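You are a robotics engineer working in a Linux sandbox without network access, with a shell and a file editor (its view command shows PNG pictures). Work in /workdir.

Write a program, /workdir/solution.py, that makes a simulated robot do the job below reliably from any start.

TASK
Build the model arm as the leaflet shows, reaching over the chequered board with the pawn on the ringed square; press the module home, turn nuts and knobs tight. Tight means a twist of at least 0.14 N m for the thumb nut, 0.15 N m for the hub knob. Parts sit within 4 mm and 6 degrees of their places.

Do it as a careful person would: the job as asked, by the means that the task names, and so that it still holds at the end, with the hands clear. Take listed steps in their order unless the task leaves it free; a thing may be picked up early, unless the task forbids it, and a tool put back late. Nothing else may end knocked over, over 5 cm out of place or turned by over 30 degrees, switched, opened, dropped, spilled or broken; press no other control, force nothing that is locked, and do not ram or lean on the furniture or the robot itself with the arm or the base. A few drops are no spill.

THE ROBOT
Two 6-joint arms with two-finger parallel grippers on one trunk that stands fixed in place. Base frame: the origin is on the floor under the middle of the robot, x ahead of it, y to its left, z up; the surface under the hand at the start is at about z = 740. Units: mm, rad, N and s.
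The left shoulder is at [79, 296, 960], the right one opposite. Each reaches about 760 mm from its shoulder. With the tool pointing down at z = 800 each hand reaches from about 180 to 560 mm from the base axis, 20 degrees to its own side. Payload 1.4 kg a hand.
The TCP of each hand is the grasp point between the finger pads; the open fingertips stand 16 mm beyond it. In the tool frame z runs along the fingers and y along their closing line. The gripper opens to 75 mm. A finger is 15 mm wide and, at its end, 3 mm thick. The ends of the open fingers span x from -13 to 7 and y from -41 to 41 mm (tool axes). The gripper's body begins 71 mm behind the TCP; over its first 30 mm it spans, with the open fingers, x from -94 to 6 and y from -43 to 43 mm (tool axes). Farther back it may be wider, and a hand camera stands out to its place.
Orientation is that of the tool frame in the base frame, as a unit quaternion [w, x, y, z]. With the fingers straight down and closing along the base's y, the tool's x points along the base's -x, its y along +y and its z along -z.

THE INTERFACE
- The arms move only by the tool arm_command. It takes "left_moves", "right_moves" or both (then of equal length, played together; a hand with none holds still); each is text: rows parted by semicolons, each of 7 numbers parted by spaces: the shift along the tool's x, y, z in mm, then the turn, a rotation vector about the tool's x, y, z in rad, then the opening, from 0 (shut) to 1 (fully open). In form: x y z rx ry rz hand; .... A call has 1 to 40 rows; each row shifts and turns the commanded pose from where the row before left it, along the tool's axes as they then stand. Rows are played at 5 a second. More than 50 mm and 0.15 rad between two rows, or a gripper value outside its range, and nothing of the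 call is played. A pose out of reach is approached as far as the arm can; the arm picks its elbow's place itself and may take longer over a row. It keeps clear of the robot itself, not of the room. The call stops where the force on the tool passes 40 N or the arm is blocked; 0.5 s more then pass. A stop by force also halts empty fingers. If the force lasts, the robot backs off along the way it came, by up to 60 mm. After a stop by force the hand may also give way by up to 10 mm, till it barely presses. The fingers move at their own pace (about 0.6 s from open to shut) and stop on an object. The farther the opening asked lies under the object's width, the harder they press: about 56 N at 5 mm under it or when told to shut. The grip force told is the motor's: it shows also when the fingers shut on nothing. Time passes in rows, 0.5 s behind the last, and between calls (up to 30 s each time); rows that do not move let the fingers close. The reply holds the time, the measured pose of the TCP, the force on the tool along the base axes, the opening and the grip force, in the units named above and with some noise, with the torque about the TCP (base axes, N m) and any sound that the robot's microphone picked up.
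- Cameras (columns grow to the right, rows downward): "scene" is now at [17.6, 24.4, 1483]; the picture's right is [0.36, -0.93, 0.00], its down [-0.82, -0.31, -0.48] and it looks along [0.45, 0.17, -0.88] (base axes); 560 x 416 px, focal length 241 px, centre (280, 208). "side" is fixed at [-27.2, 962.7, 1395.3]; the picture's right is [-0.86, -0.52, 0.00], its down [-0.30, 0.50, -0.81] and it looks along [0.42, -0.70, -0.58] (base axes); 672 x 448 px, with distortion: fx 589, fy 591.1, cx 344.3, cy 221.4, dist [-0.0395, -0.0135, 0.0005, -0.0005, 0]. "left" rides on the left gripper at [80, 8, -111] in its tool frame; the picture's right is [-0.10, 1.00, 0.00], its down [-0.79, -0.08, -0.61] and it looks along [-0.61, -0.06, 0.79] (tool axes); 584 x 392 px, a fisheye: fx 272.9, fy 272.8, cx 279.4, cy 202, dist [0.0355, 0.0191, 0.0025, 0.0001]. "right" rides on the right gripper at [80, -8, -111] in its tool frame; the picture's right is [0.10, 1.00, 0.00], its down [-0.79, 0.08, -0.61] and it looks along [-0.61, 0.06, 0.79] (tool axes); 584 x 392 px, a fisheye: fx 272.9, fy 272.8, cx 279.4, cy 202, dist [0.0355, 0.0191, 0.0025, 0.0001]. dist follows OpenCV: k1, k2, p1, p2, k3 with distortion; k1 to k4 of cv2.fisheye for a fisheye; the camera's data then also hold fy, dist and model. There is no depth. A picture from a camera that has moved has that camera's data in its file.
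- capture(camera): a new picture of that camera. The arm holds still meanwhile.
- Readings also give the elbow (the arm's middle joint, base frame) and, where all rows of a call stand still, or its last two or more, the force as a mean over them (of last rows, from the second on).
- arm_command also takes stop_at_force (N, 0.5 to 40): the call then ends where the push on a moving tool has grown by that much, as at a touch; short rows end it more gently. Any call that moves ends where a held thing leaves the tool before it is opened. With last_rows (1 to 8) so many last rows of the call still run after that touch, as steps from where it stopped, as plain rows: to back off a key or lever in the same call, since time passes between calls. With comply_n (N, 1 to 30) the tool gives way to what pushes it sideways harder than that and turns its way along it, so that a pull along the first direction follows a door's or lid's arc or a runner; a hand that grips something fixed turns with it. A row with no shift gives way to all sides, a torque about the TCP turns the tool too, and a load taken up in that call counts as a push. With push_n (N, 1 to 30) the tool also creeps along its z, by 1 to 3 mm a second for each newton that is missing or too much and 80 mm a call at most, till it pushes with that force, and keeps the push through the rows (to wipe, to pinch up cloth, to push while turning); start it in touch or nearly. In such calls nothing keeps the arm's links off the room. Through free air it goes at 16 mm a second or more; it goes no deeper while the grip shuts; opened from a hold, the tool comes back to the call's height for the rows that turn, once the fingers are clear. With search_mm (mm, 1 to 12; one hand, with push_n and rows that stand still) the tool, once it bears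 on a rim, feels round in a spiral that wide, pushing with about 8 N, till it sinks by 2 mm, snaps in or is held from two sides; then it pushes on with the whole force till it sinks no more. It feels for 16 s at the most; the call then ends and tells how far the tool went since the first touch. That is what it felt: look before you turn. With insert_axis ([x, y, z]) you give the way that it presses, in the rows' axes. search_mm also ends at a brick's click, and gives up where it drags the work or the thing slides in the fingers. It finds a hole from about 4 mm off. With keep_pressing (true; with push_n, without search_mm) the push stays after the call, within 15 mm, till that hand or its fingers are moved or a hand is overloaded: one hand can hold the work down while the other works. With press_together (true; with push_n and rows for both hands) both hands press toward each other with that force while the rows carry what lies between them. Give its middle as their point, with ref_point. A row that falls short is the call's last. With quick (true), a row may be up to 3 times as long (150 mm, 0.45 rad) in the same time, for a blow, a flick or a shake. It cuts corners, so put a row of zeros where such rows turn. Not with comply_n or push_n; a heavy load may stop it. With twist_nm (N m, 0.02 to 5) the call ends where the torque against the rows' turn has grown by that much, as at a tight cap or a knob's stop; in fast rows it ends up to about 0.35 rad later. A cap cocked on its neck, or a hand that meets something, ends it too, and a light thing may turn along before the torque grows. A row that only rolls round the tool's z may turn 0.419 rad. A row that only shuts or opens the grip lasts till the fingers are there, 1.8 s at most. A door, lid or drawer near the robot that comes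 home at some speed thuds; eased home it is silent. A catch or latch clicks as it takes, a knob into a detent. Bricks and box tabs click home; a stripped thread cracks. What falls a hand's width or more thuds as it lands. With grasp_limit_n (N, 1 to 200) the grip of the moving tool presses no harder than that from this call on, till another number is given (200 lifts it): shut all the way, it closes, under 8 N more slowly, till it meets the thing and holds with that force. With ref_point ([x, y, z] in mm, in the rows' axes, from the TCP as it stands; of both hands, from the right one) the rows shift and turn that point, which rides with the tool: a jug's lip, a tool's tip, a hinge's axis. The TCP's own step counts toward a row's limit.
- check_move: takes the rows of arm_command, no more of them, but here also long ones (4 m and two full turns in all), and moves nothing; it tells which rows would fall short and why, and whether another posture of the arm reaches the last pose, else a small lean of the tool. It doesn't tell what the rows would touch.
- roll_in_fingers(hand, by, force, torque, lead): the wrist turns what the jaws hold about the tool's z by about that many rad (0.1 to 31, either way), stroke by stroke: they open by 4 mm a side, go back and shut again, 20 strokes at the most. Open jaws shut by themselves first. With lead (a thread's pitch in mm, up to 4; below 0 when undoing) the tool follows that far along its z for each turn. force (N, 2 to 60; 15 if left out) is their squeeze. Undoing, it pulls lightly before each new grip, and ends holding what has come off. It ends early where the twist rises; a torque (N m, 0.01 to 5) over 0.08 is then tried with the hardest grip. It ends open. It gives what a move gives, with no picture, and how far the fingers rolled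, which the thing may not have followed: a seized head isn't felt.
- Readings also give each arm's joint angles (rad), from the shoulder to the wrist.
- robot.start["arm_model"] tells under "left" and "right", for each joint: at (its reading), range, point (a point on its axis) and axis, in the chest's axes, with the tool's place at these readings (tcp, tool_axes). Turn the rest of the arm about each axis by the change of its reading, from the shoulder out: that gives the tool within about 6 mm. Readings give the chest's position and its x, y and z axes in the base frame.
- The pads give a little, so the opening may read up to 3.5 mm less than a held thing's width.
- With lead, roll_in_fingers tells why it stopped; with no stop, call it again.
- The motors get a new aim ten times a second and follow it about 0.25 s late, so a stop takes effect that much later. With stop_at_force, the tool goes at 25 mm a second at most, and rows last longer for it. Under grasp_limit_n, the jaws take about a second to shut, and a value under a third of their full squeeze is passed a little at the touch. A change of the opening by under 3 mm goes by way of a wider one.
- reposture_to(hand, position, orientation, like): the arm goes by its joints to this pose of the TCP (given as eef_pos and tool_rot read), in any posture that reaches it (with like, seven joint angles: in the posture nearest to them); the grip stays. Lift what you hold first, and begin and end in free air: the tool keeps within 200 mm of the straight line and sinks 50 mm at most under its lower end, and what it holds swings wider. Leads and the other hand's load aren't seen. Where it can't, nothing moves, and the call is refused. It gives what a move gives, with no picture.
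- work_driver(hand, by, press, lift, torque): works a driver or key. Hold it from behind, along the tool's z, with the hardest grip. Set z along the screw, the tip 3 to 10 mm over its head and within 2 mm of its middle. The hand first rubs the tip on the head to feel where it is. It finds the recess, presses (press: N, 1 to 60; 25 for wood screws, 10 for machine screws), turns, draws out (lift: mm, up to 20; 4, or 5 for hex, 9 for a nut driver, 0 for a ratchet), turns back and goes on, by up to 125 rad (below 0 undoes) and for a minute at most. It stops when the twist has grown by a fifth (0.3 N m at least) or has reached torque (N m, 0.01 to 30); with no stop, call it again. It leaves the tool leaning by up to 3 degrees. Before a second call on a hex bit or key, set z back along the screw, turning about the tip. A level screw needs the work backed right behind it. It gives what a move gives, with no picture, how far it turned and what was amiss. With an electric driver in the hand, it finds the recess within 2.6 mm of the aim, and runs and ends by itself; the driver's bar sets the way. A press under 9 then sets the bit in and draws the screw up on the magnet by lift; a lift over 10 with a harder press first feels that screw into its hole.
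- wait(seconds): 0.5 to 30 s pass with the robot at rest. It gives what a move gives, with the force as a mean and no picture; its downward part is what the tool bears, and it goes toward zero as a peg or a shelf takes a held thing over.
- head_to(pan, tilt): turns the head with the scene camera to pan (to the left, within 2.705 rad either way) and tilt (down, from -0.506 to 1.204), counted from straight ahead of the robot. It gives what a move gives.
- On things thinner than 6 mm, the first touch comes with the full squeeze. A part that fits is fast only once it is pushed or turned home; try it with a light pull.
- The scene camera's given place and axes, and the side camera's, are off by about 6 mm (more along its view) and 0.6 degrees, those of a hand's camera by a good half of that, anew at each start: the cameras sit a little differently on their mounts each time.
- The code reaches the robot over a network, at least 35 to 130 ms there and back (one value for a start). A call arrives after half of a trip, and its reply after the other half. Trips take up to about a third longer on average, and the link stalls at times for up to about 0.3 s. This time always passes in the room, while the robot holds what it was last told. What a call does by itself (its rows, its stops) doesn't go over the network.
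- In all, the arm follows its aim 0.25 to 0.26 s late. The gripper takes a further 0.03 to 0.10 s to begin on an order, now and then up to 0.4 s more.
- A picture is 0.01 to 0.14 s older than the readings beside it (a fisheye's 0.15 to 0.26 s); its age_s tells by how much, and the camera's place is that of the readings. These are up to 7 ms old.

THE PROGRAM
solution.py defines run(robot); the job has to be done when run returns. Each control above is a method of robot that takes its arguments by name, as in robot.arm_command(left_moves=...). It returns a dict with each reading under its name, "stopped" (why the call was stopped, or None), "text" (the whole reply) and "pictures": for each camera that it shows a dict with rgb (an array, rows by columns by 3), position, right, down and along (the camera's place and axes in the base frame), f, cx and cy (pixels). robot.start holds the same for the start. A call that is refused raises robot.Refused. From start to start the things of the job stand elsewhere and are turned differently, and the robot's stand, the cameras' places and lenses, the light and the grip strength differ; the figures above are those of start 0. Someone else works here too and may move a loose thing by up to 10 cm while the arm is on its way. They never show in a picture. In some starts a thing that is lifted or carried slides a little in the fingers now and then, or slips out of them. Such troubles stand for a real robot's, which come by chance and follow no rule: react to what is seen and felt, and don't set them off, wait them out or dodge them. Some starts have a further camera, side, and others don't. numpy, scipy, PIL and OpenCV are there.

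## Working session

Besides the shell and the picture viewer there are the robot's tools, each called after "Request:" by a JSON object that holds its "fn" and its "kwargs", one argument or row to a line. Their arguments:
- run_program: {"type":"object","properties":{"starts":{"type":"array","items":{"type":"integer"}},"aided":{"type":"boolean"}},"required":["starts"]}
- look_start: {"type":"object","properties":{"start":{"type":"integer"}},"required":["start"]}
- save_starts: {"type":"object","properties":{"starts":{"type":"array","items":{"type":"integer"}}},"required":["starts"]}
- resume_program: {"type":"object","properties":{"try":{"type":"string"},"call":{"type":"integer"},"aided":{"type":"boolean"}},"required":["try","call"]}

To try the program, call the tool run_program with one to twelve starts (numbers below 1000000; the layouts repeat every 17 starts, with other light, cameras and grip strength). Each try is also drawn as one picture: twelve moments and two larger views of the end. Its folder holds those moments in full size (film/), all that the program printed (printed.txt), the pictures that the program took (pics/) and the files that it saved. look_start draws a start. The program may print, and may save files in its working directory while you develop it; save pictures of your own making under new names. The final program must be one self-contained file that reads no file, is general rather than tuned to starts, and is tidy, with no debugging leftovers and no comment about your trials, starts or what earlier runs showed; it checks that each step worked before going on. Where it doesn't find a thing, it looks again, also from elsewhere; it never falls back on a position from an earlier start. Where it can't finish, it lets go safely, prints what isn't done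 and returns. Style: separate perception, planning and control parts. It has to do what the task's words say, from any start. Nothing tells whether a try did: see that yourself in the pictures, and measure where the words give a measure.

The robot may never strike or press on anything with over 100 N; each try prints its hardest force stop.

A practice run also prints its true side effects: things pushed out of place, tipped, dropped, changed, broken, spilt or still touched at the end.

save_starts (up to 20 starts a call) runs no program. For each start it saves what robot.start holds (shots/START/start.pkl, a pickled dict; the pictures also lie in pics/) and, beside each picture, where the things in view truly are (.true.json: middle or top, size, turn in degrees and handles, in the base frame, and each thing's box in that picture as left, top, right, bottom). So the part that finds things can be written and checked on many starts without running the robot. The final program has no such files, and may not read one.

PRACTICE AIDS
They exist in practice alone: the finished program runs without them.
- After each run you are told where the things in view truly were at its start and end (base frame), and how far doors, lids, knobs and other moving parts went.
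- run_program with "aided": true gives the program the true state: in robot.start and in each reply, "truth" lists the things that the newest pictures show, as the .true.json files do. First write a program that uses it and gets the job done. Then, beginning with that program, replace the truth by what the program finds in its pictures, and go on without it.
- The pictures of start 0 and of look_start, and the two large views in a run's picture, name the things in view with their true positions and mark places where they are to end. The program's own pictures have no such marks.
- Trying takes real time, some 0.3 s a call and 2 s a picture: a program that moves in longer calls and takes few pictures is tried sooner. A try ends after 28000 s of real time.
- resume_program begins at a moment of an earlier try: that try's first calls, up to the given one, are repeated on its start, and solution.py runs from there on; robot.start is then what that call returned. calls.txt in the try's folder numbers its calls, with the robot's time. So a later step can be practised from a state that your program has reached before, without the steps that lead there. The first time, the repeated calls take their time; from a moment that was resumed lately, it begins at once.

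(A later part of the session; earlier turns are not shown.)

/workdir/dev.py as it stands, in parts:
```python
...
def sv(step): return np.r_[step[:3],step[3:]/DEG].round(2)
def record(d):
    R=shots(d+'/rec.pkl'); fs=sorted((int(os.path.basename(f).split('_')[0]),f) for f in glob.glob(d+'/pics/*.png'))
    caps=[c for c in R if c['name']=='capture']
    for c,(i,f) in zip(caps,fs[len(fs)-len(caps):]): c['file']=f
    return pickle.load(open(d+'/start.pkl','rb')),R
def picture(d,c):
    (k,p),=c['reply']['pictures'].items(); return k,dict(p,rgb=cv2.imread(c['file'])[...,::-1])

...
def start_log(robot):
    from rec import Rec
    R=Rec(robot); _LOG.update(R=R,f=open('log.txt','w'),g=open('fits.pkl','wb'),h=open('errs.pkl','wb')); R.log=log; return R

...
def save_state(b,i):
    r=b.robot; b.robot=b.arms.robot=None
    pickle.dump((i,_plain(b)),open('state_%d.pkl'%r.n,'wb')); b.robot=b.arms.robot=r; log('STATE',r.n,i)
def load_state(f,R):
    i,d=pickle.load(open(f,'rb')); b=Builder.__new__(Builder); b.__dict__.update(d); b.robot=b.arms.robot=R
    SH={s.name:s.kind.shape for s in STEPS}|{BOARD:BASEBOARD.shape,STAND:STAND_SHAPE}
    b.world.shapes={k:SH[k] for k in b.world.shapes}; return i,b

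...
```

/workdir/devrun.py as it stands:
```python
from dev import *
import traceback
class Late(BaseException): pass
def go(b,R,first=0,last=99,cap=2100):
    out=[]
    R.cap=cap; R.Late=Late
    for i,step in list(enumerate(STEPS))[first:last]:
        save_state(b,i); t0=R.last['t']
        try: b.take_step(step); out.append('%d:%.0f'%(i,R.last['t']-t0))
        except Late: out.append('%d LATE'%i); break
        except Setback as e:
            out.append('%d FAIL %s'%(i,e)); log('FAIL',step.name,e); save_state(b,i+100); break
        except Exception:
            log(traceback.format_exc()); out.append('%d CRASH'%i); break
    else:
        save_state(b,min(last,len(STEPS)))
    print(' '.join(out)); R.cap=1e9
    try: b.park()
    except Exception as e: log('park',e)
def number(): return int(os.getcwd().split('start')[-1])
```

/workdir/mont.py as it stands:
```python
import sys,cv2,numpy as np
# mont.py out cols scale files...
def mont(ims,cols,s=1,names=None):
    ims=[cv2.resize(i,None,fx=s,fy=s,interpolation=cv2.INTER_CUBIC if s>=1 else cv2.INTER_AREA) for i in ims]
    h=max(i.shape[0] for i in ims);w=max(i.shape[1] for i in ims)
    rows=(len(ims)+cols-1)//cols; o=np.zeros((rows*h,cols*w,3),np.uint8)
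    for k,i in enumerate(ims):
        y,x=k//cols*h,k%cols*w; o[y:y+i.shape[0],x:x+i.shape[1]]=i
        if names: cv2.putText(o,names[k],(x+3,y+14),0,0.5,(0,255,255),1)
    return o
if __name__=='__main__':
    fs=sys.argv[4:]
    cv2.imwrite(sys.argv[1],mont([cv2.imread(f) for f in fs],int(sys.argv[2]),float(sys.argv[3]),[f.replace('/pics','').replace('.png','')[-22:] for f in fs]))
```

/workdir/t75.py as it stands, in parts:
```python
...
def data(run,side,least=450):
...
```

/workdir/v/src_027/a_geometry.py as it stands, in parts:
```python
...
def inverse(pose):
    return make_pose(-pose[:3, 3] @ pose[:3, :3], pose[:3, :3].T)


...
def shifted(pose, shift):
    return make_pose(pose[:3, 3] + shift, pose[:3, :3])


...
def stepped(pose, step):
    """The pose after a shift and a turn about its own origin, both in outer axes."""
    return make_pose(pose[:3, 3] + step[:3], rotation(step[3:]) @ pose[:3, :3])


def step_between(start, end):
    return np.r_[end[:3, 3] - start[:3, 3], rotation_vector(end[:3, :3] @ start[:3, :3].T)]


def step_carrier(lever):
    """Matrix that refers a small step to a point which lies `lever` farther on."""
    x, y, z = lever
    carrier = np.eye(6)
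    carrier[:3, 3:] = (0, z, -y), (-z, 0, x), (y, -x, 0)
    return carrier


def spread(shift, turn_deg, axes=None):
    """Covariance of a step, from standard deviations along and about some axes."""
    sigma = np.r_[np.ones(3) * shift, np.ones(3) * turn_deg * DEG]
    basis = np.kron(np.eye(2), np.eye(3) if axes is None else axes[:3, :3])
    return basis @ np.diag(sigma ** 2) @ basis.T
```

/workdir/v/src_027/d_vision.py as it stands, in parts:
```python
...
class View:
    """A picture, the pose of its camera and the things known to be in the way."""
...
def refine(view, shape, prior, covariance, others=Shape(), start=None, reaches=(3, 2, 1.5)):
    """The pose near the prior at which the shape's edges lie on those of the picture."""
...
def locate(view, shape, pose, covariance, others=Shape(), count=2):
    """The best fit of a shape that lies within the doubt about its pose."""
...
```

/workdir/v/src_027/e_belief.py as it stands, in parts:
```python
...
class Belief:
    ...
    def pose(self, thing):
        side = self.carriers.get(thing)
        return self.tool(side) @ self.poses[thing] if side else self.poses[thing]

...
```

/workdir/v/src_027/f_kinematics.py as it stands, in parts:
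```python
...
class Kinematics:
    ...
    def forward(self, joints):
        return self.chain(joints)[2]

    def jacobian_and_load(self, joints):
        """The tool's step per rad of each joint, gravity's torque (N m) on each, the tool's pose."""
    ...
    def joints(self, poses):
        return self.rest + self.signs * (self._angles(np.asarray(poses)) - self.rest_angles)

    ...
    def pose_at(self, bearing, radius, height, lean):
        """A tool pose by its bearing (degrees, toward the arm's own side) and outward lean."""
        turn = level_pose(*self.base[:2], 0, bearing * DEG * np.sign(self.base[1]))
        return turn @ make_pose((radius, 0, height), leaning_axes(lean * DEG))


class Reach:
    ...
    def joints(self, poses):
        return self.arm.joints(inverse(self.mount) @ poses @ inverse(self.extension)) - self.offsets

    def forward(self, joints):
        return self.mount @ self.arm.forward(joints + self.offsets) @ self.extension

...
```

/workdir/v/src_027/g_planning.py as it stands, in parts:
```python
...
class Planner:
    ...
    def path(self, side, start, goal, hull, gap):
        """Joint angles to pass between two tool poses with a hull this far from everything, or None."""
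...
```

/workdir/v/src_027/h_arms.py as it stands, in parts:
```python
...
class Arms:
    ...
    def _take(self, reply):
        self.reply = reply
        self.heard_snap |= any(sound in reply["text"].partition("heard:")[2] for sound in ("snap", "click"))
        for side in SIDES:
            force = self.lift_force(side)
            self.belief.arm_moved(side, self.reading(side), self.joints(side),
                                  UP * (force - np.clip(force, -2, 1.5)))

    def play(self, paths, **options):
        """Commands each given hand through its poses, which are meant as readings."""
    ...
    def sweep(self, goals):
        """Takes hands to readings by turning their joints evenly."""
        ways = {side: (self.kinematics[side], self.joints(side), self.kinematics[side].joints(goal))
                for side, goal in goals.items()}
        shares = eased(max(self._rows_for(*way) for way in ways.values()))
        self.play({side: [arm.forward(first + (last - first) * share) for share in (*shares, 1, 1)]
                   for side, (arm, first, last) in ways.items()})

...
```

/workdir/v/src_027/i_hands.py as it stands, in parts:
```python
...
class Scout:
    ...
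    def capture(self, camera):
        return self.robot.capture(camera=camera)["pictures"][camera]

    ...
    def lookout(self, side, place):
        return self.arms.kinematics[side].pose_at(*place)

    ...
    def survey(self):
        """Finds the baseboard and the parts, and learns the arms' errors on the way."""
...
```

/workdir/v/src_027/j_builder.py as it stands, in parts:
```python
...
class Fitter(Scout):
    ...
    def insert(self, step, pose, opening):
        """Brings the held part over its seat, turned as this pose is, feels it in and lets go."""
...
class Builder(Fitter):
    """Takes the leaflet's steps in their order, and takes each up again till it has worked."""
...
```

```bash
cd /workdir; cat > solution.py <<'EOF'
import sys; sys.path.insert(0,'/workdir')
from devrun import *
def run(robot):
    R=start_log(robot); b=Builder(R); b.survey(); save_state(b,0); A=b.arms
    A._rows_to_keep_true=lambda *a:1
    for side in SIDES:
        arm=A.kinematics[side]; o=b.belief.pose(BOARD)[:3,3]-arm.base; bear=np.arctan2(o[1],o[0])/DEG*np.sign(arm.base[1])
        bear=max(bear,-36)
        def at(e,lean,z):
            for r in np.arange(300,760,0.2):
                if not arm.joints(arm.pose_at(bear,r,z,lean))[2]>e: return arm.pose_at(bear,r,z,lean)
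        def rest(n): A.play({side:[A.commands[side]]*n})
        for e,lean,z in [(e,20,900) for e in (1.2,.9,.7,.58,.48,.4,.32,.25)]+[(e,32,900) for e in (.33,.45,.6,1.3)]:
            R.tag='slow'
            with contextlib.suppress(Setback): A.sweep({side:at(e,lean,z)})
            with contextlib.suppress(Setback): rest(12)
            b.capture(side)
        for e in (.42,1.3):
            R.tag='fast'
            with contextlib.suppress(Setback): A.sweep({side:at(e,32,900)})
            for k in range(3):
                b.capture(side)
                with contextlib.suppress(Setback): rest(4)
        A.sweep({side:b.lookout(side,PARKED)})
EOF
```

```text
(no output)
```

Request:
{"fn": "run_program", "kwargs": {
  "starts": [73,46,31,45],
  "aided": true
}}

```text
start 73: the program crashed; ended at 100 s after 57 calls; force stops 0; side effects: none; picture: runs/028_start73/film.png
truly, at the start (base frame, mm): chequered baseboard middle [551.0, 35.0, 777.0], turned -91.0 degrees; model pawn middle [383.0, 258.0, 752.0], turned -83.0 degrees; driver board middle [377.0, 424.0, 748.0], turned 7.0 degrees; battery pack middle [446.0, 316.0, 749.0], turned 28.0 degrees; shoulder servo middle [391.0, 157.0, 776.0], turned -34.0 degrees; clamp bar middle [447.0, 519.0, 743.0], turned 114.0 degrees; servo horn middle [373.0, 22.0, 748.0], turned -154.0 degrees; upper arm middle [580.0, 416.0, 763.0], turned -173.0 degrees; counterweight middle [395.0, -37.0, 747.0], turned -68.0 degrees; counterweight middle [396.0, -264.0, 747.0], turned -18.0 degrees; elbow servo middle [491.0, -254.0, 776.0], turned -139.0 degrees; servo horn middle [472.0, -163.0, 748.0], turned 148.0 degrees; forearm middle [447.0, -356.0, 749.0], turned -14.0 degrees; finger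 servo middle [484.0, -461.0, 758.0], turned -73.0 degrees; model gripper middle [583.0, -175.0, 799.0], turned -79.0 degrees; push rod middle [717.0, -6.0, 743.0], turned 99.0 degrees
truly, at the end (base frame, mm): chequered baseboard middle [551.0, 35.0, 777.0], turned -91.0 degrees; model pawn middle [383.0, 258.0, 752.0], turned -83.0 degrees; driver board middle [377.0, 424.0, 748.0], turned 7.0 degrees; battery pack middle [446.0, 316.0, 749.0], turned 28.0 degrees; shoulder servo middle [391.0, 157.0, 776.0], turned -34.0 degrees; clamp bar middle [447.0, 519.0, 743.0], turned 114.0 degrees; servo horn middle [373.0, 22.0, 748.0], turned -154.0 degrees; upper arm middle [580.0, 416.0, 763.0], turned -173.0 degrees; counterweight middle [395.0, -37.0, 747.0], turned -68.0 degrees; counterweight middle [396.0, -264.0, 747.0], turned -18.0 degrees; elbow servo middle [491.0, -254.0, 776.0], turned -139.0 degrees; servo horn middle [472.0, -163.0, 748.0], turned 148.0 degrees; forearm middle [447.0, -356.0, 749.0], turned -14.0 degrees; finger servo middle [484.0, -461.0, 758.0], turned -73.0 degrees; model gripper middle [583.0, -175.0, 799.0], turned -79.0 degrees; push rod middle [717.0, -6.0, 743.0], turned 99.0 degrees
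Traceback (most recent call last):
  File "solution.py", line 15, in run
    with contextlib.suppress(Setback): A.sweep({side:at(e,lean,z)})
                                       ~~~~~~~^^^^^^^^^^^^^^^^^^^^^
  File "/workdir/src/h_arms.py", line 121, in sweep
    shares = eased(max(self._rows_for(*way) for way in ways.values()))
                   ~~~^^^^^^^^^^^^^^^^^^^^^^^^^^^^^^^^^^^^^^^^^^^^^^^
  File "/workdir/src/h_arms.py", line 121, in <genexpr>
    shares = eased(max(self._rows_for(*way) for way in ways.values()))
                       ~~~~~~~~~~~~~~^^^^^^
  File "/workdir/src/h_arms.py", line 128, in _rows_for
    return max(rows_between(a, b, ROW_SHIFT / 4.6, ROW_TURN / 4.1) for a, b in itertools.pairwise(poses))
  File "/workdir/src/h_arms.py", line 128, in <genexpr>
    return max(rows_between(a, b, ROW_SHIFT / 4.6, ROW_TURN / 4.1) for a, b in itertools.pairwise(poses))
               ~~~~~~~~~~~~^^^^^^^^^^^^^^^^^^^^^^^^^^^^^^^^^^^^^^^
  File "/workdir/src/h_arms.py", line 27, in rows_between
    return int(max(norm(step[:3]) / shift, norm(step[3:]) / turn)) + 1
           ~~~^^^^^^^^^^^^^^^^^^^^^^^^^^^^^^^^^^^^^^^^^^^^^^^^^^^^
ValueError: cannot convert float NaN to integer

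start 46: the program crashed; ended at 103 s after 57 calls; force stops 0; side effects: none; picture: runs/028_start46/film.png
truly, at the start (base frame, mm): chequered baseboard middle [487.0, 80.0, 777.0], turned -90.0 degrees; model pawn middle [301.0, 171.0, 752.0], turned 48.0 degrees; driver board middle [341.0, 432.0, 748.0], turned -112.0 degrees; battery pack middle [337.0, 253.0, 749.0], turned -91.0 degrees; shoulder servo middle [607.0, 371.0, 776.0], turned -16.0 degrees; clamp bar middle [462.0, 333.0, 743.0], turned -136.0 degrees; servo horn middle [577.0, 277.0, 748.0], turned -63.0 degrees; upper arm middle [503.0, 472.0, 763.0], turned 4.0 degrees; counterweight middle [341.0, -34.0, 747.0], turned 75.0 degrees; counterweight middle [524.0, -323.0, 747.0], turned 62.0 degrees; elbow servo middle [475.0, -165.0, 776.0], turned 41.0 degrees; servo horn middle [451.0, -275.0, 748.0], turned -46.0 degrees; forearm middle [328.0, -296.0, 749.0], turned -55.0 degrees; finger servo middle [304.0, 120.0, 758.0], turned -35.0 degrees; model gripper middle [564.0, -177.0, 799.0], turned -68.0 degrees; push rod middle [663.0, 170.0, 743.0], turned 106.0 degrees
truly, at the end (base frame, mm): chequered baseboard middle [487.0, 80.0, 777.0], turned -90.0 degrees; model pawn middle [301.0, 171.0, 752.0], turned 48.0 degrees; driver board middle [341.0, 432.0, 748.0], turned -112.0 degrees; battery pack middle [337.0, 253.0, 749.0], turned -91.0 degrees; shoulder servo middle [607.0, 371.0, 776.0], turned -16.0 degrees; clamp bar middle [462.0, 333.0, 743.0], turned -136.0 degrees; servo horn middle [577.0, 277.0, 748.0], turned -63.0 degrees; upper arm middle [503.0, 472.0, 763.0], turned 4.0 degrees; counterweight middle [341.0, -34.0, 747.0], turned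 75.0 degrees; counterweight middle [524.0, -323.0, 747.0], turned 62.0 degrees; elbow servo middle [475.0, -165.0, 776.0], turned 41.0 degrees; servo horn middle [451.0, -275.0, 748.0], turned -46.0 degrees; forearm middle [328.0, -296.0, 749.0], turned -55.0 degrees; finger servo middle [304.0, 120.0, 758.0], turned -35.0 degrees; model gripper middle [564.0, -177.0, 799.0], turned -68.0 degrees; push rod middle [663.0, 170.0, 743.0], turned 106.0 degrees
Traceback (most recent call last):
  File "solution.py", line 15, in run
    with contextlib.suppress(Setback): A.sweep({side:at(e,lean,z)})
                                       ~~~~~~~^^^^^^^^^^^^^^^^^^^^^
  File "/workdir/src/h_arms.py", line 121, in sweep
    shares = eased(max(self._rows_for(*way) for way in ways.values()))
                   ~~~^^^^^^^^^^^^^^^^^^^^^^^^^^^^^^^^^^^^^^^^^^^^^^^
  File "/workdir/src/h_arms.py", line 121, in <genexpr>
    shares = eased(max(self._rows_for(*way) for way in ways.values()))
                       ~~~~~~~~~~~~~~^^^^^^
  File "/workdir/src/h_arms.py", line 128, in _rows_for
    return max(rows_between(a, b, ROW_SHIFT / 4.6, ROW_TURN / 4.1) for a, b in itertools.pairwise(poses))
  File "/workdir/src/h_arms.py", line 128, in <genexpr>
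    return max(rows_between(a, b, ROW_SHIFT / 4.6, ROW_TURN / 4.1) for a, b in itertools.pairwise(poses))
               ~~~~~~~~~~~~^^^^^^^^^^^^^^^^^^^^^^^^^^^^^^^^^^^^^^^
  File "/workdir/src/h_arms.py", line 27, in rows_between
    return int(max(norm(step[:3]) / shift, norm(step[3:]) / turn)) + 1
           ~~~^^^^^^^^^^^^^^^^^^^^^^^^^^^^^^^^^^^^^^^^^^^^^^^^^^^^
ValueError: cannot convert float NaN to integer

start 31: the program crashed; ended at 95 s after 57 calls; force stops 0; side effects: none; picture: runs/028_start31/film.png
truly, at the start (base frame, mm): chequered baseboard middle [537.0, 180.0, 777.0], turned -90.0 degrees; model pawn middle [474.0, -87.0, 752.0], turned -179.0 degrees; driver board middle [357.0, 360.0, 748.0], turned -84.0 degrees; battery pack middle [389.0, 253.0, 749.0], turned 15.0 degrees; shoulder servo middle [623.0, 591.0, 776.0], turned -98.0 degrees; clamp bar middle [723.0, 458.0, 743.0], turned -178.0 degrees; servo horn middle [506.0, 401.0, 748.0], turned -13.0 degrees; upper arm middle [483.0, 575.0, 763.0], turned 1.0 degrees; counterweight middle [410.0, -48.0, 747.0], turned -65.0 degrees; counterweight middle [392.0, 129.0, 747.0], turned 22.0 degrees; elbow servo middle [398.0, 19.0, 776.0], turned -150.0 degrees; servo horn middle [358.0, -239.0, 748.0], turned 18.0 degrees; forearm middle [432.0, -213.0, 749.0], turned 83.0 degrees; finger servo middle [324.0, 58.0, 758.0], turned 63.0 degrees; model gripper middle [642.0, -71.0, 799.0], turned -57.0 degrees; push rod middle [667.0, 111.0, 743.0], turned -94.0 degrees
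truly, at the end (base frame, mm): chequered baseboard middle [537.0, 180.0, 777.0], turned -90.0 degrees; model pawn middle [474.0, -87.0, 752.0], turned -179.0 degrees; driver board middle [357.0, 360.0, 748.0], turned -84.0 degrees; battery pack middle [389.0, 253.0, 749.0], turned 15.0 degrees; shoulder servo middle [623.0, 591.0, 776.0], turned -98.0 degrees; clamp bar middle [723.0, 458.0, 743.0], turned -178.0 degrees; servo horn middle [506.0, 401.0, 748.0], turned -13.0 degrees; upper arm middle [483.0, 575.0, 763.0], turned 1.0 degrees; counterweight middle [410.0, -48.0, 747.0], turned -65.0 degrees; counterweight middle [392.0, 129.0, 747.0], turned 22.0 degrees; elbow servo middle [398.0, 19.0, 776.0], turned -150.0 degrees; servo horn middle [358.0, -239.0, 748.0], turned 18.0 degrees; forearm middle [432.0, -213.0, 749.0], turned 83.0 degrees; finger servo middle [324.0, 58.0, 758.0], turned 63.0 degrees; model gripper middle [642.0, -71.0, 799.0], turned -57.0 degrees; push rod middle [667.0, 111.0, 743.0], turned -94.0 degrees
Traceback (most recent call last):
  File "solution.py", line 15, in run
    with contextlib.suppress(Setback): A.sweep({side:at(e,lean,z)})
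                                       ~~~~~~~^^^^^^^^^^^^^^^^^^^^^
  File "/workdir/src/h_arms.py", line 121, in sweep
    shares = eased(max(self._rows_for(*way) for way in ways.values()))
                   ~~~^^^^^^^^^^^^^^^^^^^^^^^^^^^^^^^^^^^^^^^^^^^^^^^
  File "/workdir/src/h_arms.py", line 121, in <genexpr>
    shares = eased(max(self._rows_for(*way) for way in ways.values()))
                       ~~~~~~~~~~~~~~^^^^^^
  File "/workdir/src/h_arms.py", line 128, in _rows_for
    return max(rows_between(a, b, ROW_SHIFT / 4.6, ROW_TURN / 4.1) for a, b in itertools.pairwise(poses))
  File "/workdir/src/h_arms.py", line 128, in <genexpr>
    return max(rows_between(a, b, ROW_SHIFT / 4.6, ROW_TURN / 4.1) for a, b in itertools.pairwise(poses))
               ~~~~~~~~~~~~^^^^^^^^^^^^^^^^^^^^^^^^^^^^^^^^^^^^^^^
  File "/workdir/src/h_arms.py", line 27, in rows_between
    return int(max(norm(step[:3]) / shift, norm(step[3:]) / turn)) + 1
           ~~~^^^^^^^^^^^^^^^^^^^^^^^^^^^^^^^^^^^^^^^^^^^^^^^^^^^^
ValueError: cannot convert float NaN to integer

start 45: the program crashed; ended at 97 s after 57 calls; force stops 0; side effects: none; picture: runs/028_start45/film.png
truly, at the start (base frame, mm): chequered baseboard middle [487.0, 130.0, 777.0], turned -90.0 degrees; model pawn middle [359.0, 112.0, 752.0], turned -36.0 degrees; driver board middle [298.0, 418.0, 748.0], turned -3.0 degrees; battery pack middle [327.0, 206.0, 749.0], turned 32.0 degrees; shoulder servo middle [300.0, 509.0, 776.0], turned -157.0 degrees; clamp bar middle [602.0, 351.0, 743.0], turned -122.0 degrees; servo horn middle [536.0, 547.0, 748.0], turned -103.0 degrees; upper arm middle [493.0, 450.0, 763.0], turned 11.0 degrees; counterweight middle [336.0, -94.0, 747.0], turned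 -34.0 degrees; counterweight middle [312.0, -164.0, 747.0], turned 106.0 degrees; elbow servo middle [306.0, -262.0, 776.0], turned -41.0 degrees; servo horn middle [423.0, -112.0, 748.0], turned -42.0 degrees; forearm middle [397.0, -278.0, 749.0], turned -92.0 degrees; finger servo middle [459.0, -196.0, 758.0], turned 166.0 degrees; model gripper middle [535.0, -130.0, 799.0], turned -92.0 degrees; push rod middle [643.0, 51.0, 743.0], turned 102.0 degrees
truly, at the end (base frame, mm): chequered baseboard middle [487.0, 130.0, 777.0], turned -90.0 degrees; model pawn middle [359.0, 112.0, 752.0], turned -36.0 degrees; driver board middle [298.0, 418.0, 748.0], turned -3.0 degrees; battery pack middle [327.0, 206.0, 749.0], turned 32.0 degrees; shoulder servo middle [300.0, 509.0, 776.0], turned -157.0 degrees; clamp bar middle [602.0, 351.0, 743.0], turned -122.0 degrees; servo horn middle [536.0, 547.0, 748.0], turned -103.0 degrees; upper arm middle [493.0, 450.0, 763.0], turned 11.0 degrees; counterweight middle [336.0, -94.0, 747.0], turned -34.0 degrees; counterweight middle [312.0, -164.0, 747.0], turned 106.0 degrees; elbow servo middle [306.0, -262.0, 776.0], turned -41.0 degrees; servo horn middle [423.0, -112.0, 748.0], turned -42.0 degrees; forearm middle [397.0, -278.0, 749.0], turned -92.0 degrees; finger servo middle [459.0, -196.0, 758.0], turned 166.0 degrees; model gripper middle [535.0, -130.0, 799.0], turned -92.0 degrees; push rod middle [643.0, 51.0, 743.0], turned 102.0 degrees
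Traceback (most recent call last):
  File "solution.py", line 15, in run
    with contextlib.suppress(Setback): A.sweep({side:at(e,lean,z)})
                                       ~~~~~~~^^^^^^^^^^^^^^^^^^^^^
  File "/workdir/src/h_arms.py", line 121, in sweep
    shares = eased(max(self._rows_for(*way) for way in ways.values()))
                   ~~~^^^^^^^^^^^^^^^^^^^^^^^^^^^^^^^^^^^^^^^^^^^^^^^
  File "/workdir/src/h_arms.py", line 121, in <genexpr>
    shares = eased(max(self._rows_for(*way) for way in ways.values()))
                       ~~~~~~~~~~~~~~^^^^^^
  File "/workdir/src/h_arms.py", line 128, in _rows_for
    return max(rows_between(a, b, ROW_SHIFT / 4.6, ROW_TURN / 4.1) for a, b in itertools.pairwise(poses))
  File "/workdir/src/h_arms.py", line 128, in <genexpr>
    return max(rows_between(a, b, ROW_SHIFT / 4.6, ROW_TURN / 4.1) for a, b in itertools.pairwise(poses))
               ~~~~~~~~~~~~^^^^^^^^^^^^^^^^^^^^^^^^^^^^^^^^^^^^^^^
  File "/workdir/src/h_arms.py", line 27, in rows_between
    return int(max(norm(step[:3]) / shift, norm(step[3:]) / turn)) + 1
           ~~~^^^^^^^^^^^^^^^^^^^^^^^^^^^^^^^^^^^^^^^^^^^^^^^^^^^^
ValueError: cannot convert float NaN to integer
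```

```bash
cd /workdir; cat > t76.py <<'EOF'
from dev import *
np.set_printoptions(precision=3)
def go(run):
  d='runs/'+run; st,R=record(d); _,b=load_state(d+'/state_36.pkl',None); out=[]; corr=np.zeros(6)
  for c in R:
    if 't' in c['reply']: last=c['reply']
    if c['name']!='capture' or c['kw']['camera']=='scene': continue
    k,p=picture(d,c); arm=b.arms.kinematics[k]; b.arms.reply=last; b.arms._take(last); v=b.world.aim(View(p),k,75); B=b.belief.pose(BOARD)
    L=step_carrier(B[:3,3]-v.eye); best=None; rg=np.random.default_rng(0)
    for i in range(40 if c['n']>36 else 1):
        P=stepped(B,L@(rg.normal(size=6)*np.r_[9,9,9,np.full(3,2*DEG)])*(i>0))
        f=locate(v,BASEBOARD.shape,P,L@spread(6,1.5)@L.T,count=4)
        if not best or f.support>best.support: best=f
        if best.support>.62: break
    best=refine(v,BASEBOARD.shape,best.pose,spread(30,10))
    if best.samples<450 or best.support<.55: continue
    cam=B@inverse(best.pose)@v.pose; M=inverse(b.belief.poses[CAMERAS[k]]); q=b.arms.joints(k)
    out.append((c['n'],q,np.array(last[k+'_eef_pos']),inverse(best.pose)@v.pose,k,c['tag']))
    if c['n']>36: print(c['n'],k,c['tag'],'%.2f'%best.support,'true-bel',sv(step_between(v.pose@M,cam@M)),'read',q[1:4].round(3),'bel',(arm.joints(v.pose@M)-q)[1:4].round(3),'true',(arm.joints(cam@M)-q)[1:4].round(3))
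  print(arm.rest[2]-arm.signs[2]*arm.rest_angles[2],B[:2,3],[t['centre'] for t in st['truth'] if 'cheq' in t['name']])
  pickle.dump(out,open('v/cal_%s.pkl'%run,'wb'))
for a in sys.argv[1:]: go(a)
EOF
(python t76.py 028_start73 028_start31 > /tmp/o1 &  python t76.py 028_start46 028_start45 > /tmp/o2; wait); cat /tmp/o1 /tmp/o2
```

```text
39 left slow 0.84 true-bel [ 0.34  0.18 -0.07  0.1   0.12 -0.05] read [0.689 1.211 0.892] bel [-0.071  0.115 -0.108] true [-0.068  0.109 -0.103]
42 left slow 0.84 true-bel [ 0.13 -0.05  0.04  0.03  0.11 -0.12] read [0.86  0.911 1.018] bel [-0.091  0.162 -0.135] true [-0.088  0.157 -0.13 ]
45 left slow 0.84 true-bel [-0.65  0.43 -0.02 -0.    0.03 -0.15] read [0.965 0.717 1.108] bel [-0.113  0.208 -0.158] true [-0.117  0.215 -0.161]
48 left slow 0.85 true-bel [-1.66  0.69 -0.64  0.01  0.09 -0.07] read [1.031 0.593 1.164] bel [-0.135  0.255 -0.182] true [-0.145  0.275 -0.191]
51 left slow 0.85 true-bel [-2.82  1.7  -1.13 -0.06 -0.05 -0.07] read [1.086 0.487 1.215] bel [-0.157  0.297 -0.202] true [-0.183  0.349 -0.23 ]
54 left slow 0.85 true-bel [-5.62  2.85 -2.32  0.04  0.06 -0.09] read [1.133 0.408 1.264] bel [-0.184  0.356 -0.234] true [-0.227  0.444 -0.278]
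57 left slow 0.86 true-bel [-2.54  1.42 -1.12 -0.02  0.04 -0.01] read [1.175 0.29  1.309] bel [-0.231  0.451 -0.281] true [-0.253  0.496 -0.304]
0.24049278046504607 [551.375  35.83 ] [[551.0, 35.0, 777.0]]
39 left slow 0.86 true-bel [ 0.74 -0.7   0.24  0.04 -0.2   0.09] read [0.688 1.21  0.894] bel [ 0.032 -0.049  0.058] true [ 0.032 -0.05   0.055]
42 left slow 0.90 true-bel [ 0.22 -0.68  0.23  0.03 -0.09 -0.06] read [0.855 0.916 1.014] bel [ 0.044 -0.073  0.069] true [ 0.045 -0.074  0.068]
45 left slow 0.91 true-bel [-0.49 -0.11 -0.27  0.01  0.05 -0.06] read [0.963 0.717 1.103] bel [ 0.061 -0.105  0.085] true [ 0.058 -0.099  0.083]
48 left slow 0.91 true-bel [-1.07  0.39 -0.89 -0.03 -0.02 -0.07] read [1.016 0.618 1.145] bel [ 0.092 -0.172  0.12 ] true [ 0.069 -0.122  0.094]
51 left slow 0.91 true-bel [-2.15  0.18 -0.93 -0.04 -0.1  -0.09] read [1.063 0.532 1.185] bel [nan nan nan] true [ 0.076 -0.141  0.103]
54 left slow 0.91 true-bel [-2.96  0.4  -1.5  -0.03 -0.07 -0.05] read [1.089 0.483 1.208] bel [nan nan nan] true [ 0.077 -0.141  0.103]
57 left slow 0.91 true-bel [-4.43  1.15 -1.93 -0.05 -0.07 -0.1 ] read [1.119 0.421 1.237] bel [nan nan nan] true [ 0.039 -0.065  0.065]
0.2403693054027738 [536.413 179.937] [[537.0, 180.0, 777.0]]
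39 left slow 0.85 true-bel [-0.05 -0.18 -0.01  0.   -0.04 -0.03] read [0.689 1.203 0.904] bel [-0.071  0.109 -0.099] true [-0.072  0.11  -0.1  ]
42 left slow 0.89 true-bel [-0.25 -0.41 -0.17 -0.09 -0.1  -0.03] read [0.864 0.904 1.023] bel [-0.091  0.152 -0.122] true [-0.094  0.159 -0.127]
45 left slow 0.90 true-bel [-1.01 -0.43 -0.35 -0.11 -0.16 -0.03] read [0.979 0.679 1.126] bel [-0.12   0.213 -0.153] true [-0.13   0.233 -0.166]
48 left slow 0.79 true-bel [-1.24 -1.21  0.83  0.74  0.41 -0.2 ] read [1.031 0.585 1.169] bel [-0.139  0.257 -0.177] true [-0.122  0.219 -0.144]
51 left slow 0.89 true-bel [-5.2   1.33 -2.19 -0.06 -0.1  -0.07] read [1.115 0.435 1.244] bel [-0.177  0.332 -0.215] true [-0.218  0.418 -0.26 ]
54 left slow 0.89 true-bel [-7.6   2.48 -2.93 -0.05 -0.02 -0.1 ] read [1.154 0.386 1.271] bel [-0.193  0.367 -0.233] true [-0.25   0.485 -0.294]
57 left slow 0.91 true-bel [-0.4  -1.52  0.07 -0.   -0.03 -0.04] read [1.176 0.302 1.29 ] bel [-0.228  0.439 -0.269] true [-0.226  0.435 -0.267]
0.2397318207609107 [486.807  79.664] [[487.0, 80.0, 777.0]]
39 left slow 0.91 true-bel [ 0.21 -0.25  0.08 -0.04  0.06 -0.07] read [0.689 1.201 0.902] bel [-0.009  0.015 -0.012] true [-0.007  0.011 -0.01 ]
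42 left slow 0.95 true-bel [ 0.08 -0.44 -0.01 -0.09  0.06  0.02] read [0.86  0.904 1.023] bel [-0.009  0.015 -0.012] true [-0.007  0.012 -0.01 ]
45 left slow 0.94 true-bel [ 0.37 -0.21 -0.14 -0.03  0.08 -0.03] read [0.974 0.696 1.117] bel [-0.01   0.019 -0.015] true [-0.005  0.009 -0.009]
48 left slow 0.94 true-bel [ 0.31 -0.37 -0.24  0.    0.06 -0.11] read [1.033 0.588 1.166] bel [-0.007  0.01  -0.009] true [-0.001 -0.003 -0.002]
0.24065404306785654 [486.375 130.298] [[487.0, 130.0, 777.0]]
```

```bash
cd /workdir; cat > t77.py <<'EOF'
from t75 import *
W=np.r_[1e-3,1e-3,1e-3,1,1,1]
def model(arm,q,pos,v,kind):
    off,sag,base,ln=np.split(v[:19],[6,12,18]); lam=0.01*np.exp(v[28])
    J,load,nom=arm.jacobian_and_load(q); dq=off+sag*load
    def dls(J,e): A=J*W[:,None]; return A.T@np.linalg.solve(A@A.T+lam**2*np.eye(6),W*e)
    cart=lambda T:step_carrier(T[:3,3]-arm.base)@base+np.r_[T[:3,2]*ln,0,0,0]
    if kind=='exact': T=arm.forward(q+dq); T=stepped(T,cart(T))
    if kind=='A': T=arm.forward(q+dq+dls(J,cart(nom)))
    if kind=='A2': J2,_,T=arm.jacobian_and_load(q+dq); T=arm.forward(q+dq+dls(J2,cart(T)))
    if kind=='B': T=arm.forward(q+dq); T=arm.forward(q+dls(J,step_between(nom,stepped(T,cart(T)))))
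    if kind=='C': T=arm.forward(q+dls(J,J@dq+cart(nom)))
    return shifted(T,pos-nom[:3,3])
def fit(n,kinds):
    D=[d[:4] for d in pickle.load(open('v/cal_028_start%s.pkl'%n,'rb')) if d[4]=='left' and (n,d[0])!=('46',48)]
    b,D2=data('027_start'+n,'left',600); D+=[d for d in D2 if d[0]>36 and d[1][2]>.8][::2][:25]
    arm=b.arms.kinematics['left']; B0=b.belief.pose(BOARD); M0=b.belief.poses[CAMERAS['left']]; E=np.array([d[1][2] for d in D])
    S=np.r_[JOINT_OFFSET,JOINT_SAG,BASE_ERROR,4,.5,.5,.5,np.full(3,.3*DEG),.5,.5,.5*DEG,.5]; N=np.r_[.5,.5,.5,np.full(3,.1*DEG)]
    for kind in kinds:
        def res(u):
            v=u*S; M=stepped(M0,v[19:25]); B=stepped(B0,np.r_[v[25:27],0,0,0,v[27]])
            return np.r_[np.concatenate([step_between(model(arm,q,p,v,kind),B@C@inverse(M))/N for _,q,p,C in D]),u]
        r=least_squares(res,np.zeros(len(S)),max_nfev=25); e=r.fun[:-len(S)].reshape(-1,6)*N; v=r.x*S
        print(n,kind,'n',len(D),'cost %.0f'%r.cost,' '.join('n%d %.2f'%(m.sum(),np.sqrt((e[m,:3]**2).sum(1).mean())) for a,c in ((0,.55),(.55,.75),(.75,1.1),(1.1,3)) if (m:=(E>=a)&(E<c)).any()),'off',(v[:6]/DEG).round(1),'sag',(v[6:12]/DEG).round(2),'base',sv(v[12:18]).round(1),'len %.1f lam %.4f'%(v[18],.01*np.exp(v[28])),flush=True)
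for n in sys.argv[1:]: fit(n,['exact','A','A2','B','C'])
EOF
(python t77.py 73 31 > /tmp/o1 &  python t77.py 46 45 > /tmp/o2; wait); cat /tmp/o1 /tmp/o2
```

```text
73 exact n 18 cost 145 n3 2.85 n2 0.82 n5 1.65 n8 1.44 off [ 0.1 -0.2 -0.3 -2.6 -0.2  0.9] sag [-0.    0.09 -0.25  0.57  0.79  0.  ] base [-18.2   1.5  -5.2   0.4  -0.6   0. ] len -1.4 lam 0.0100
73 A n 18 cost 70 n3 0.90 n2 0.65 n5 1.50 n8 0.85 off [ 0.1  0.1  0.1 -4.1 -0.1  0.9] sag [-0.    0.04  0.01  0.47  0.95  0.  ] base [-14.4   1.1   1.5   0.4  -0.6  -0.1] len -0.8 lam 0.0088
73 A2 n 18 cost 68 n3 0.71 n2 0.60 n5 1.49 n8 0.87 off [ 0.1 -0.   0.2 -4.3 -0.1  1. ] sag [-0.    0.04  0.02  0.43  0.83 -0.  ] base [-14.5   2.1   1.5   0.4  -0.5  -0.1] len -1.6 lam 0.0094
73 B n 18 cost 70 n3 0.91 n2 0.67 n5 1.51 n8 0.82 off [ 0.1  0.1  0.2 -4.1 -0.   1. ] sag [ 0.    0.04 -0.01  0.49  1.   -0.  ] base [-14.8   0.4   1.3   0.4  -0.6  -0.1] len -0.3 lam 0.0086
73 C n 18 cost 70 n3 0.90 n2 0.66 n5 1.50 n8 0.85 off [ 0.1  0.1  0.1 -4.1 -0.1  0.9] sag [ 0.    0.04  0.01  0.47  0.96 -0.  ] base [-14.4   1.1   1.5   0.4  -0.6  -0.1] len -0.8 lam 0.0086
31 exact n 32 cost 176 n3 2.39 n2 0.49 n12 1.36 n15 1.22 off [-0.1 -0.7  0.1  2.9 -0.6  0.2] sag [ 0.    0.07 -0.1   0.38  0.67 -0.  ] base [ 9.6  0.8 -9.3 -0.1 -0.5  0.1] len -2.6 lam 0.0100
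31 A n 32 cost 119 n3 0.43 n2 0.45 n12 1.26 n15 1.07 off [-0.1 -0.2  0.1  2.3 -0.6  0.2] sag [-0.    0.03  0.02  0.41  0.94  0.  ] base [10.7 -0.3 -5.2 -0.1 -0.6  0.1] len -1.5 lam 0.0146
31 A2 n 32 cost 118 n3 0.43 n2 0.45 n12 1.26 n15 1.07 off [-0.2 -0.3  0.1  2.3 -0.6  0.2] sag [-0.    0.03  0.03  0.4   1.    0.  ] base [10.3 -1.  -5.  -0.1 -0.5  0.2] len -1.3 lam 0.0144
31 B n 32 cost 119 n3 0.44 n2 0.44 n12 1.26 n15 1.08 off [-0.1 -0.3  0.1  2.3 -0.6  0.2] sag [-0.    0.03  0.03  0.39  0.98 -0.  ] base [10.6 -0.6 -5.1 -0.1 -0.6  0.2] len -1.2 lam 0.0151
31 C n 32 cost 118 n3 0.43 n2 0.45 n12 1.26 n15 1.07 off [-0.1 -0.2  0.1  2.3 -0.6  0.2] sag [-0.    0.03  0.02  0.41  0.95 -0.  ] base [10.6 -0.4 -5.1 -0.1 -0.6  0.1] len -1.5 lam 0.0145
46 exact n 28 cost 353 n3 4.94 n1 0.86 n7 1.65 n17 1.62 off [-0.4 -0.4 -0.3 -2.6 -2.7  4.2] sag [-0.    0.1  -0.18  0.5   0.33  0.  ] base [-14.8   6.8  -3.9   0.3  -0.8   0.2] len -1.2 lam 0.0100
46 A n 28 cost 141 n3 0.44 n1 0.56 n7 1.60 n17 1.15 off [-0.6 -0.  -0.  -3.5 -2.7  4.1] sag [-0.    0.05 -0.01  0.3   0.45 -0.  ] base [-15.6   1.7  -0.1   0.3  -0.9   0.6] len -1.1 lam 0.0109
46 A2 n 28 cost 138 n3 0.48 n1 0.56 n7 1.59 n17 1.10 off [-0.4  0.  -0.2 -3.6 -2.7  4.2] sag [ 0.    0.04  0.01  0.31  0.47 -0.  ] base [-14.5   3.9   0.6   0.4  -0.7   0.5] len -1.1 lam 0.0109
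46 B n 28 cost 144 n3 0.45 n1 0.61 n7 1.60 n17 1.19 off [-0.6 -0.1 -0.  -3.6 -2.6  4.2] sag [0.   0.05 0.01 0.28 0.46 0.  ] base [-15.3   2.4  -0.6   0.3  -0.9   0.5] len -0.8 lam 0.0107
46 C n 28 cost 142 n3 0.43 n1 0.57 n7 1.60 n17 1.15 off [-0.6 -0.  -0.  -3.5 -2.7  4.1] sag [ 0.    0.05 -0.01  0.3   0.45 -0.  ] base [-15.6   1.6  -0.2   0.3  -0.9   0.6] len -1.1 lam 0.0108
45 exact n 21 cost 81 n2 0.93 n5 0.96 n14 0.94 off [ 0.2 -0.3  0.8 -0.7  2.1 -1.1] sag [ 0.    0.05 -0.05  0.52  0.25 -0.  ] base [-0.6 -4.7 -2.  -0.2 -0.6 -0.1] len -1.8 lam 0.0100
45 A n 21 cost 81 n2 0.94 n5 0.96 n14 0.95 off [ 0.2 -0.3  0.8 -0.7  2.1 -1.1] sag [-0.    0.05 -0.06  0.52  0.23 -0.  ] base [-0.3 -3.9 -2.  -0.2 -0.6 -0.2] len -1.7 lam 0.0095
45 A2 n 21 cost 81 n2 0.92 n5 0.97 n14 0.94 off [ 0.1 -0.3  0.8 -0.7  2.1 -1.1] sag [-0.    0.05 -0.06  0.52  0.25 -0.  ] base [-0.4 -4.1 -2.1 -0.2 -0.6 -0.1] len -1.9 lam 0.0095
45 B n 21 cost 82 n2 0.93 n5 0.98 n14 0.95 off [ 0.2 -0.3  0.8 -0.7  2.1 -1.1] sag [-0.    0.05 -0.06  0.51  0.23 -0.  ] base [-0.4 -4.  -2.2 -0.2 -0.6 -0.1] len -1.8 lam 0.0095
45 C n 21 cost 81 n2 0.94 n5 0.96 n14 0.95 off [ 0.2 -0.3  0.8 -0.7  2.1 -1.1] sag [ 0.    0.05 -0.06  0.52  0.23  0.  ] base [-0.3 -3.9 -2.  -0.2 -0.6 -0.2] len -1.7 lam 0.0096
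```

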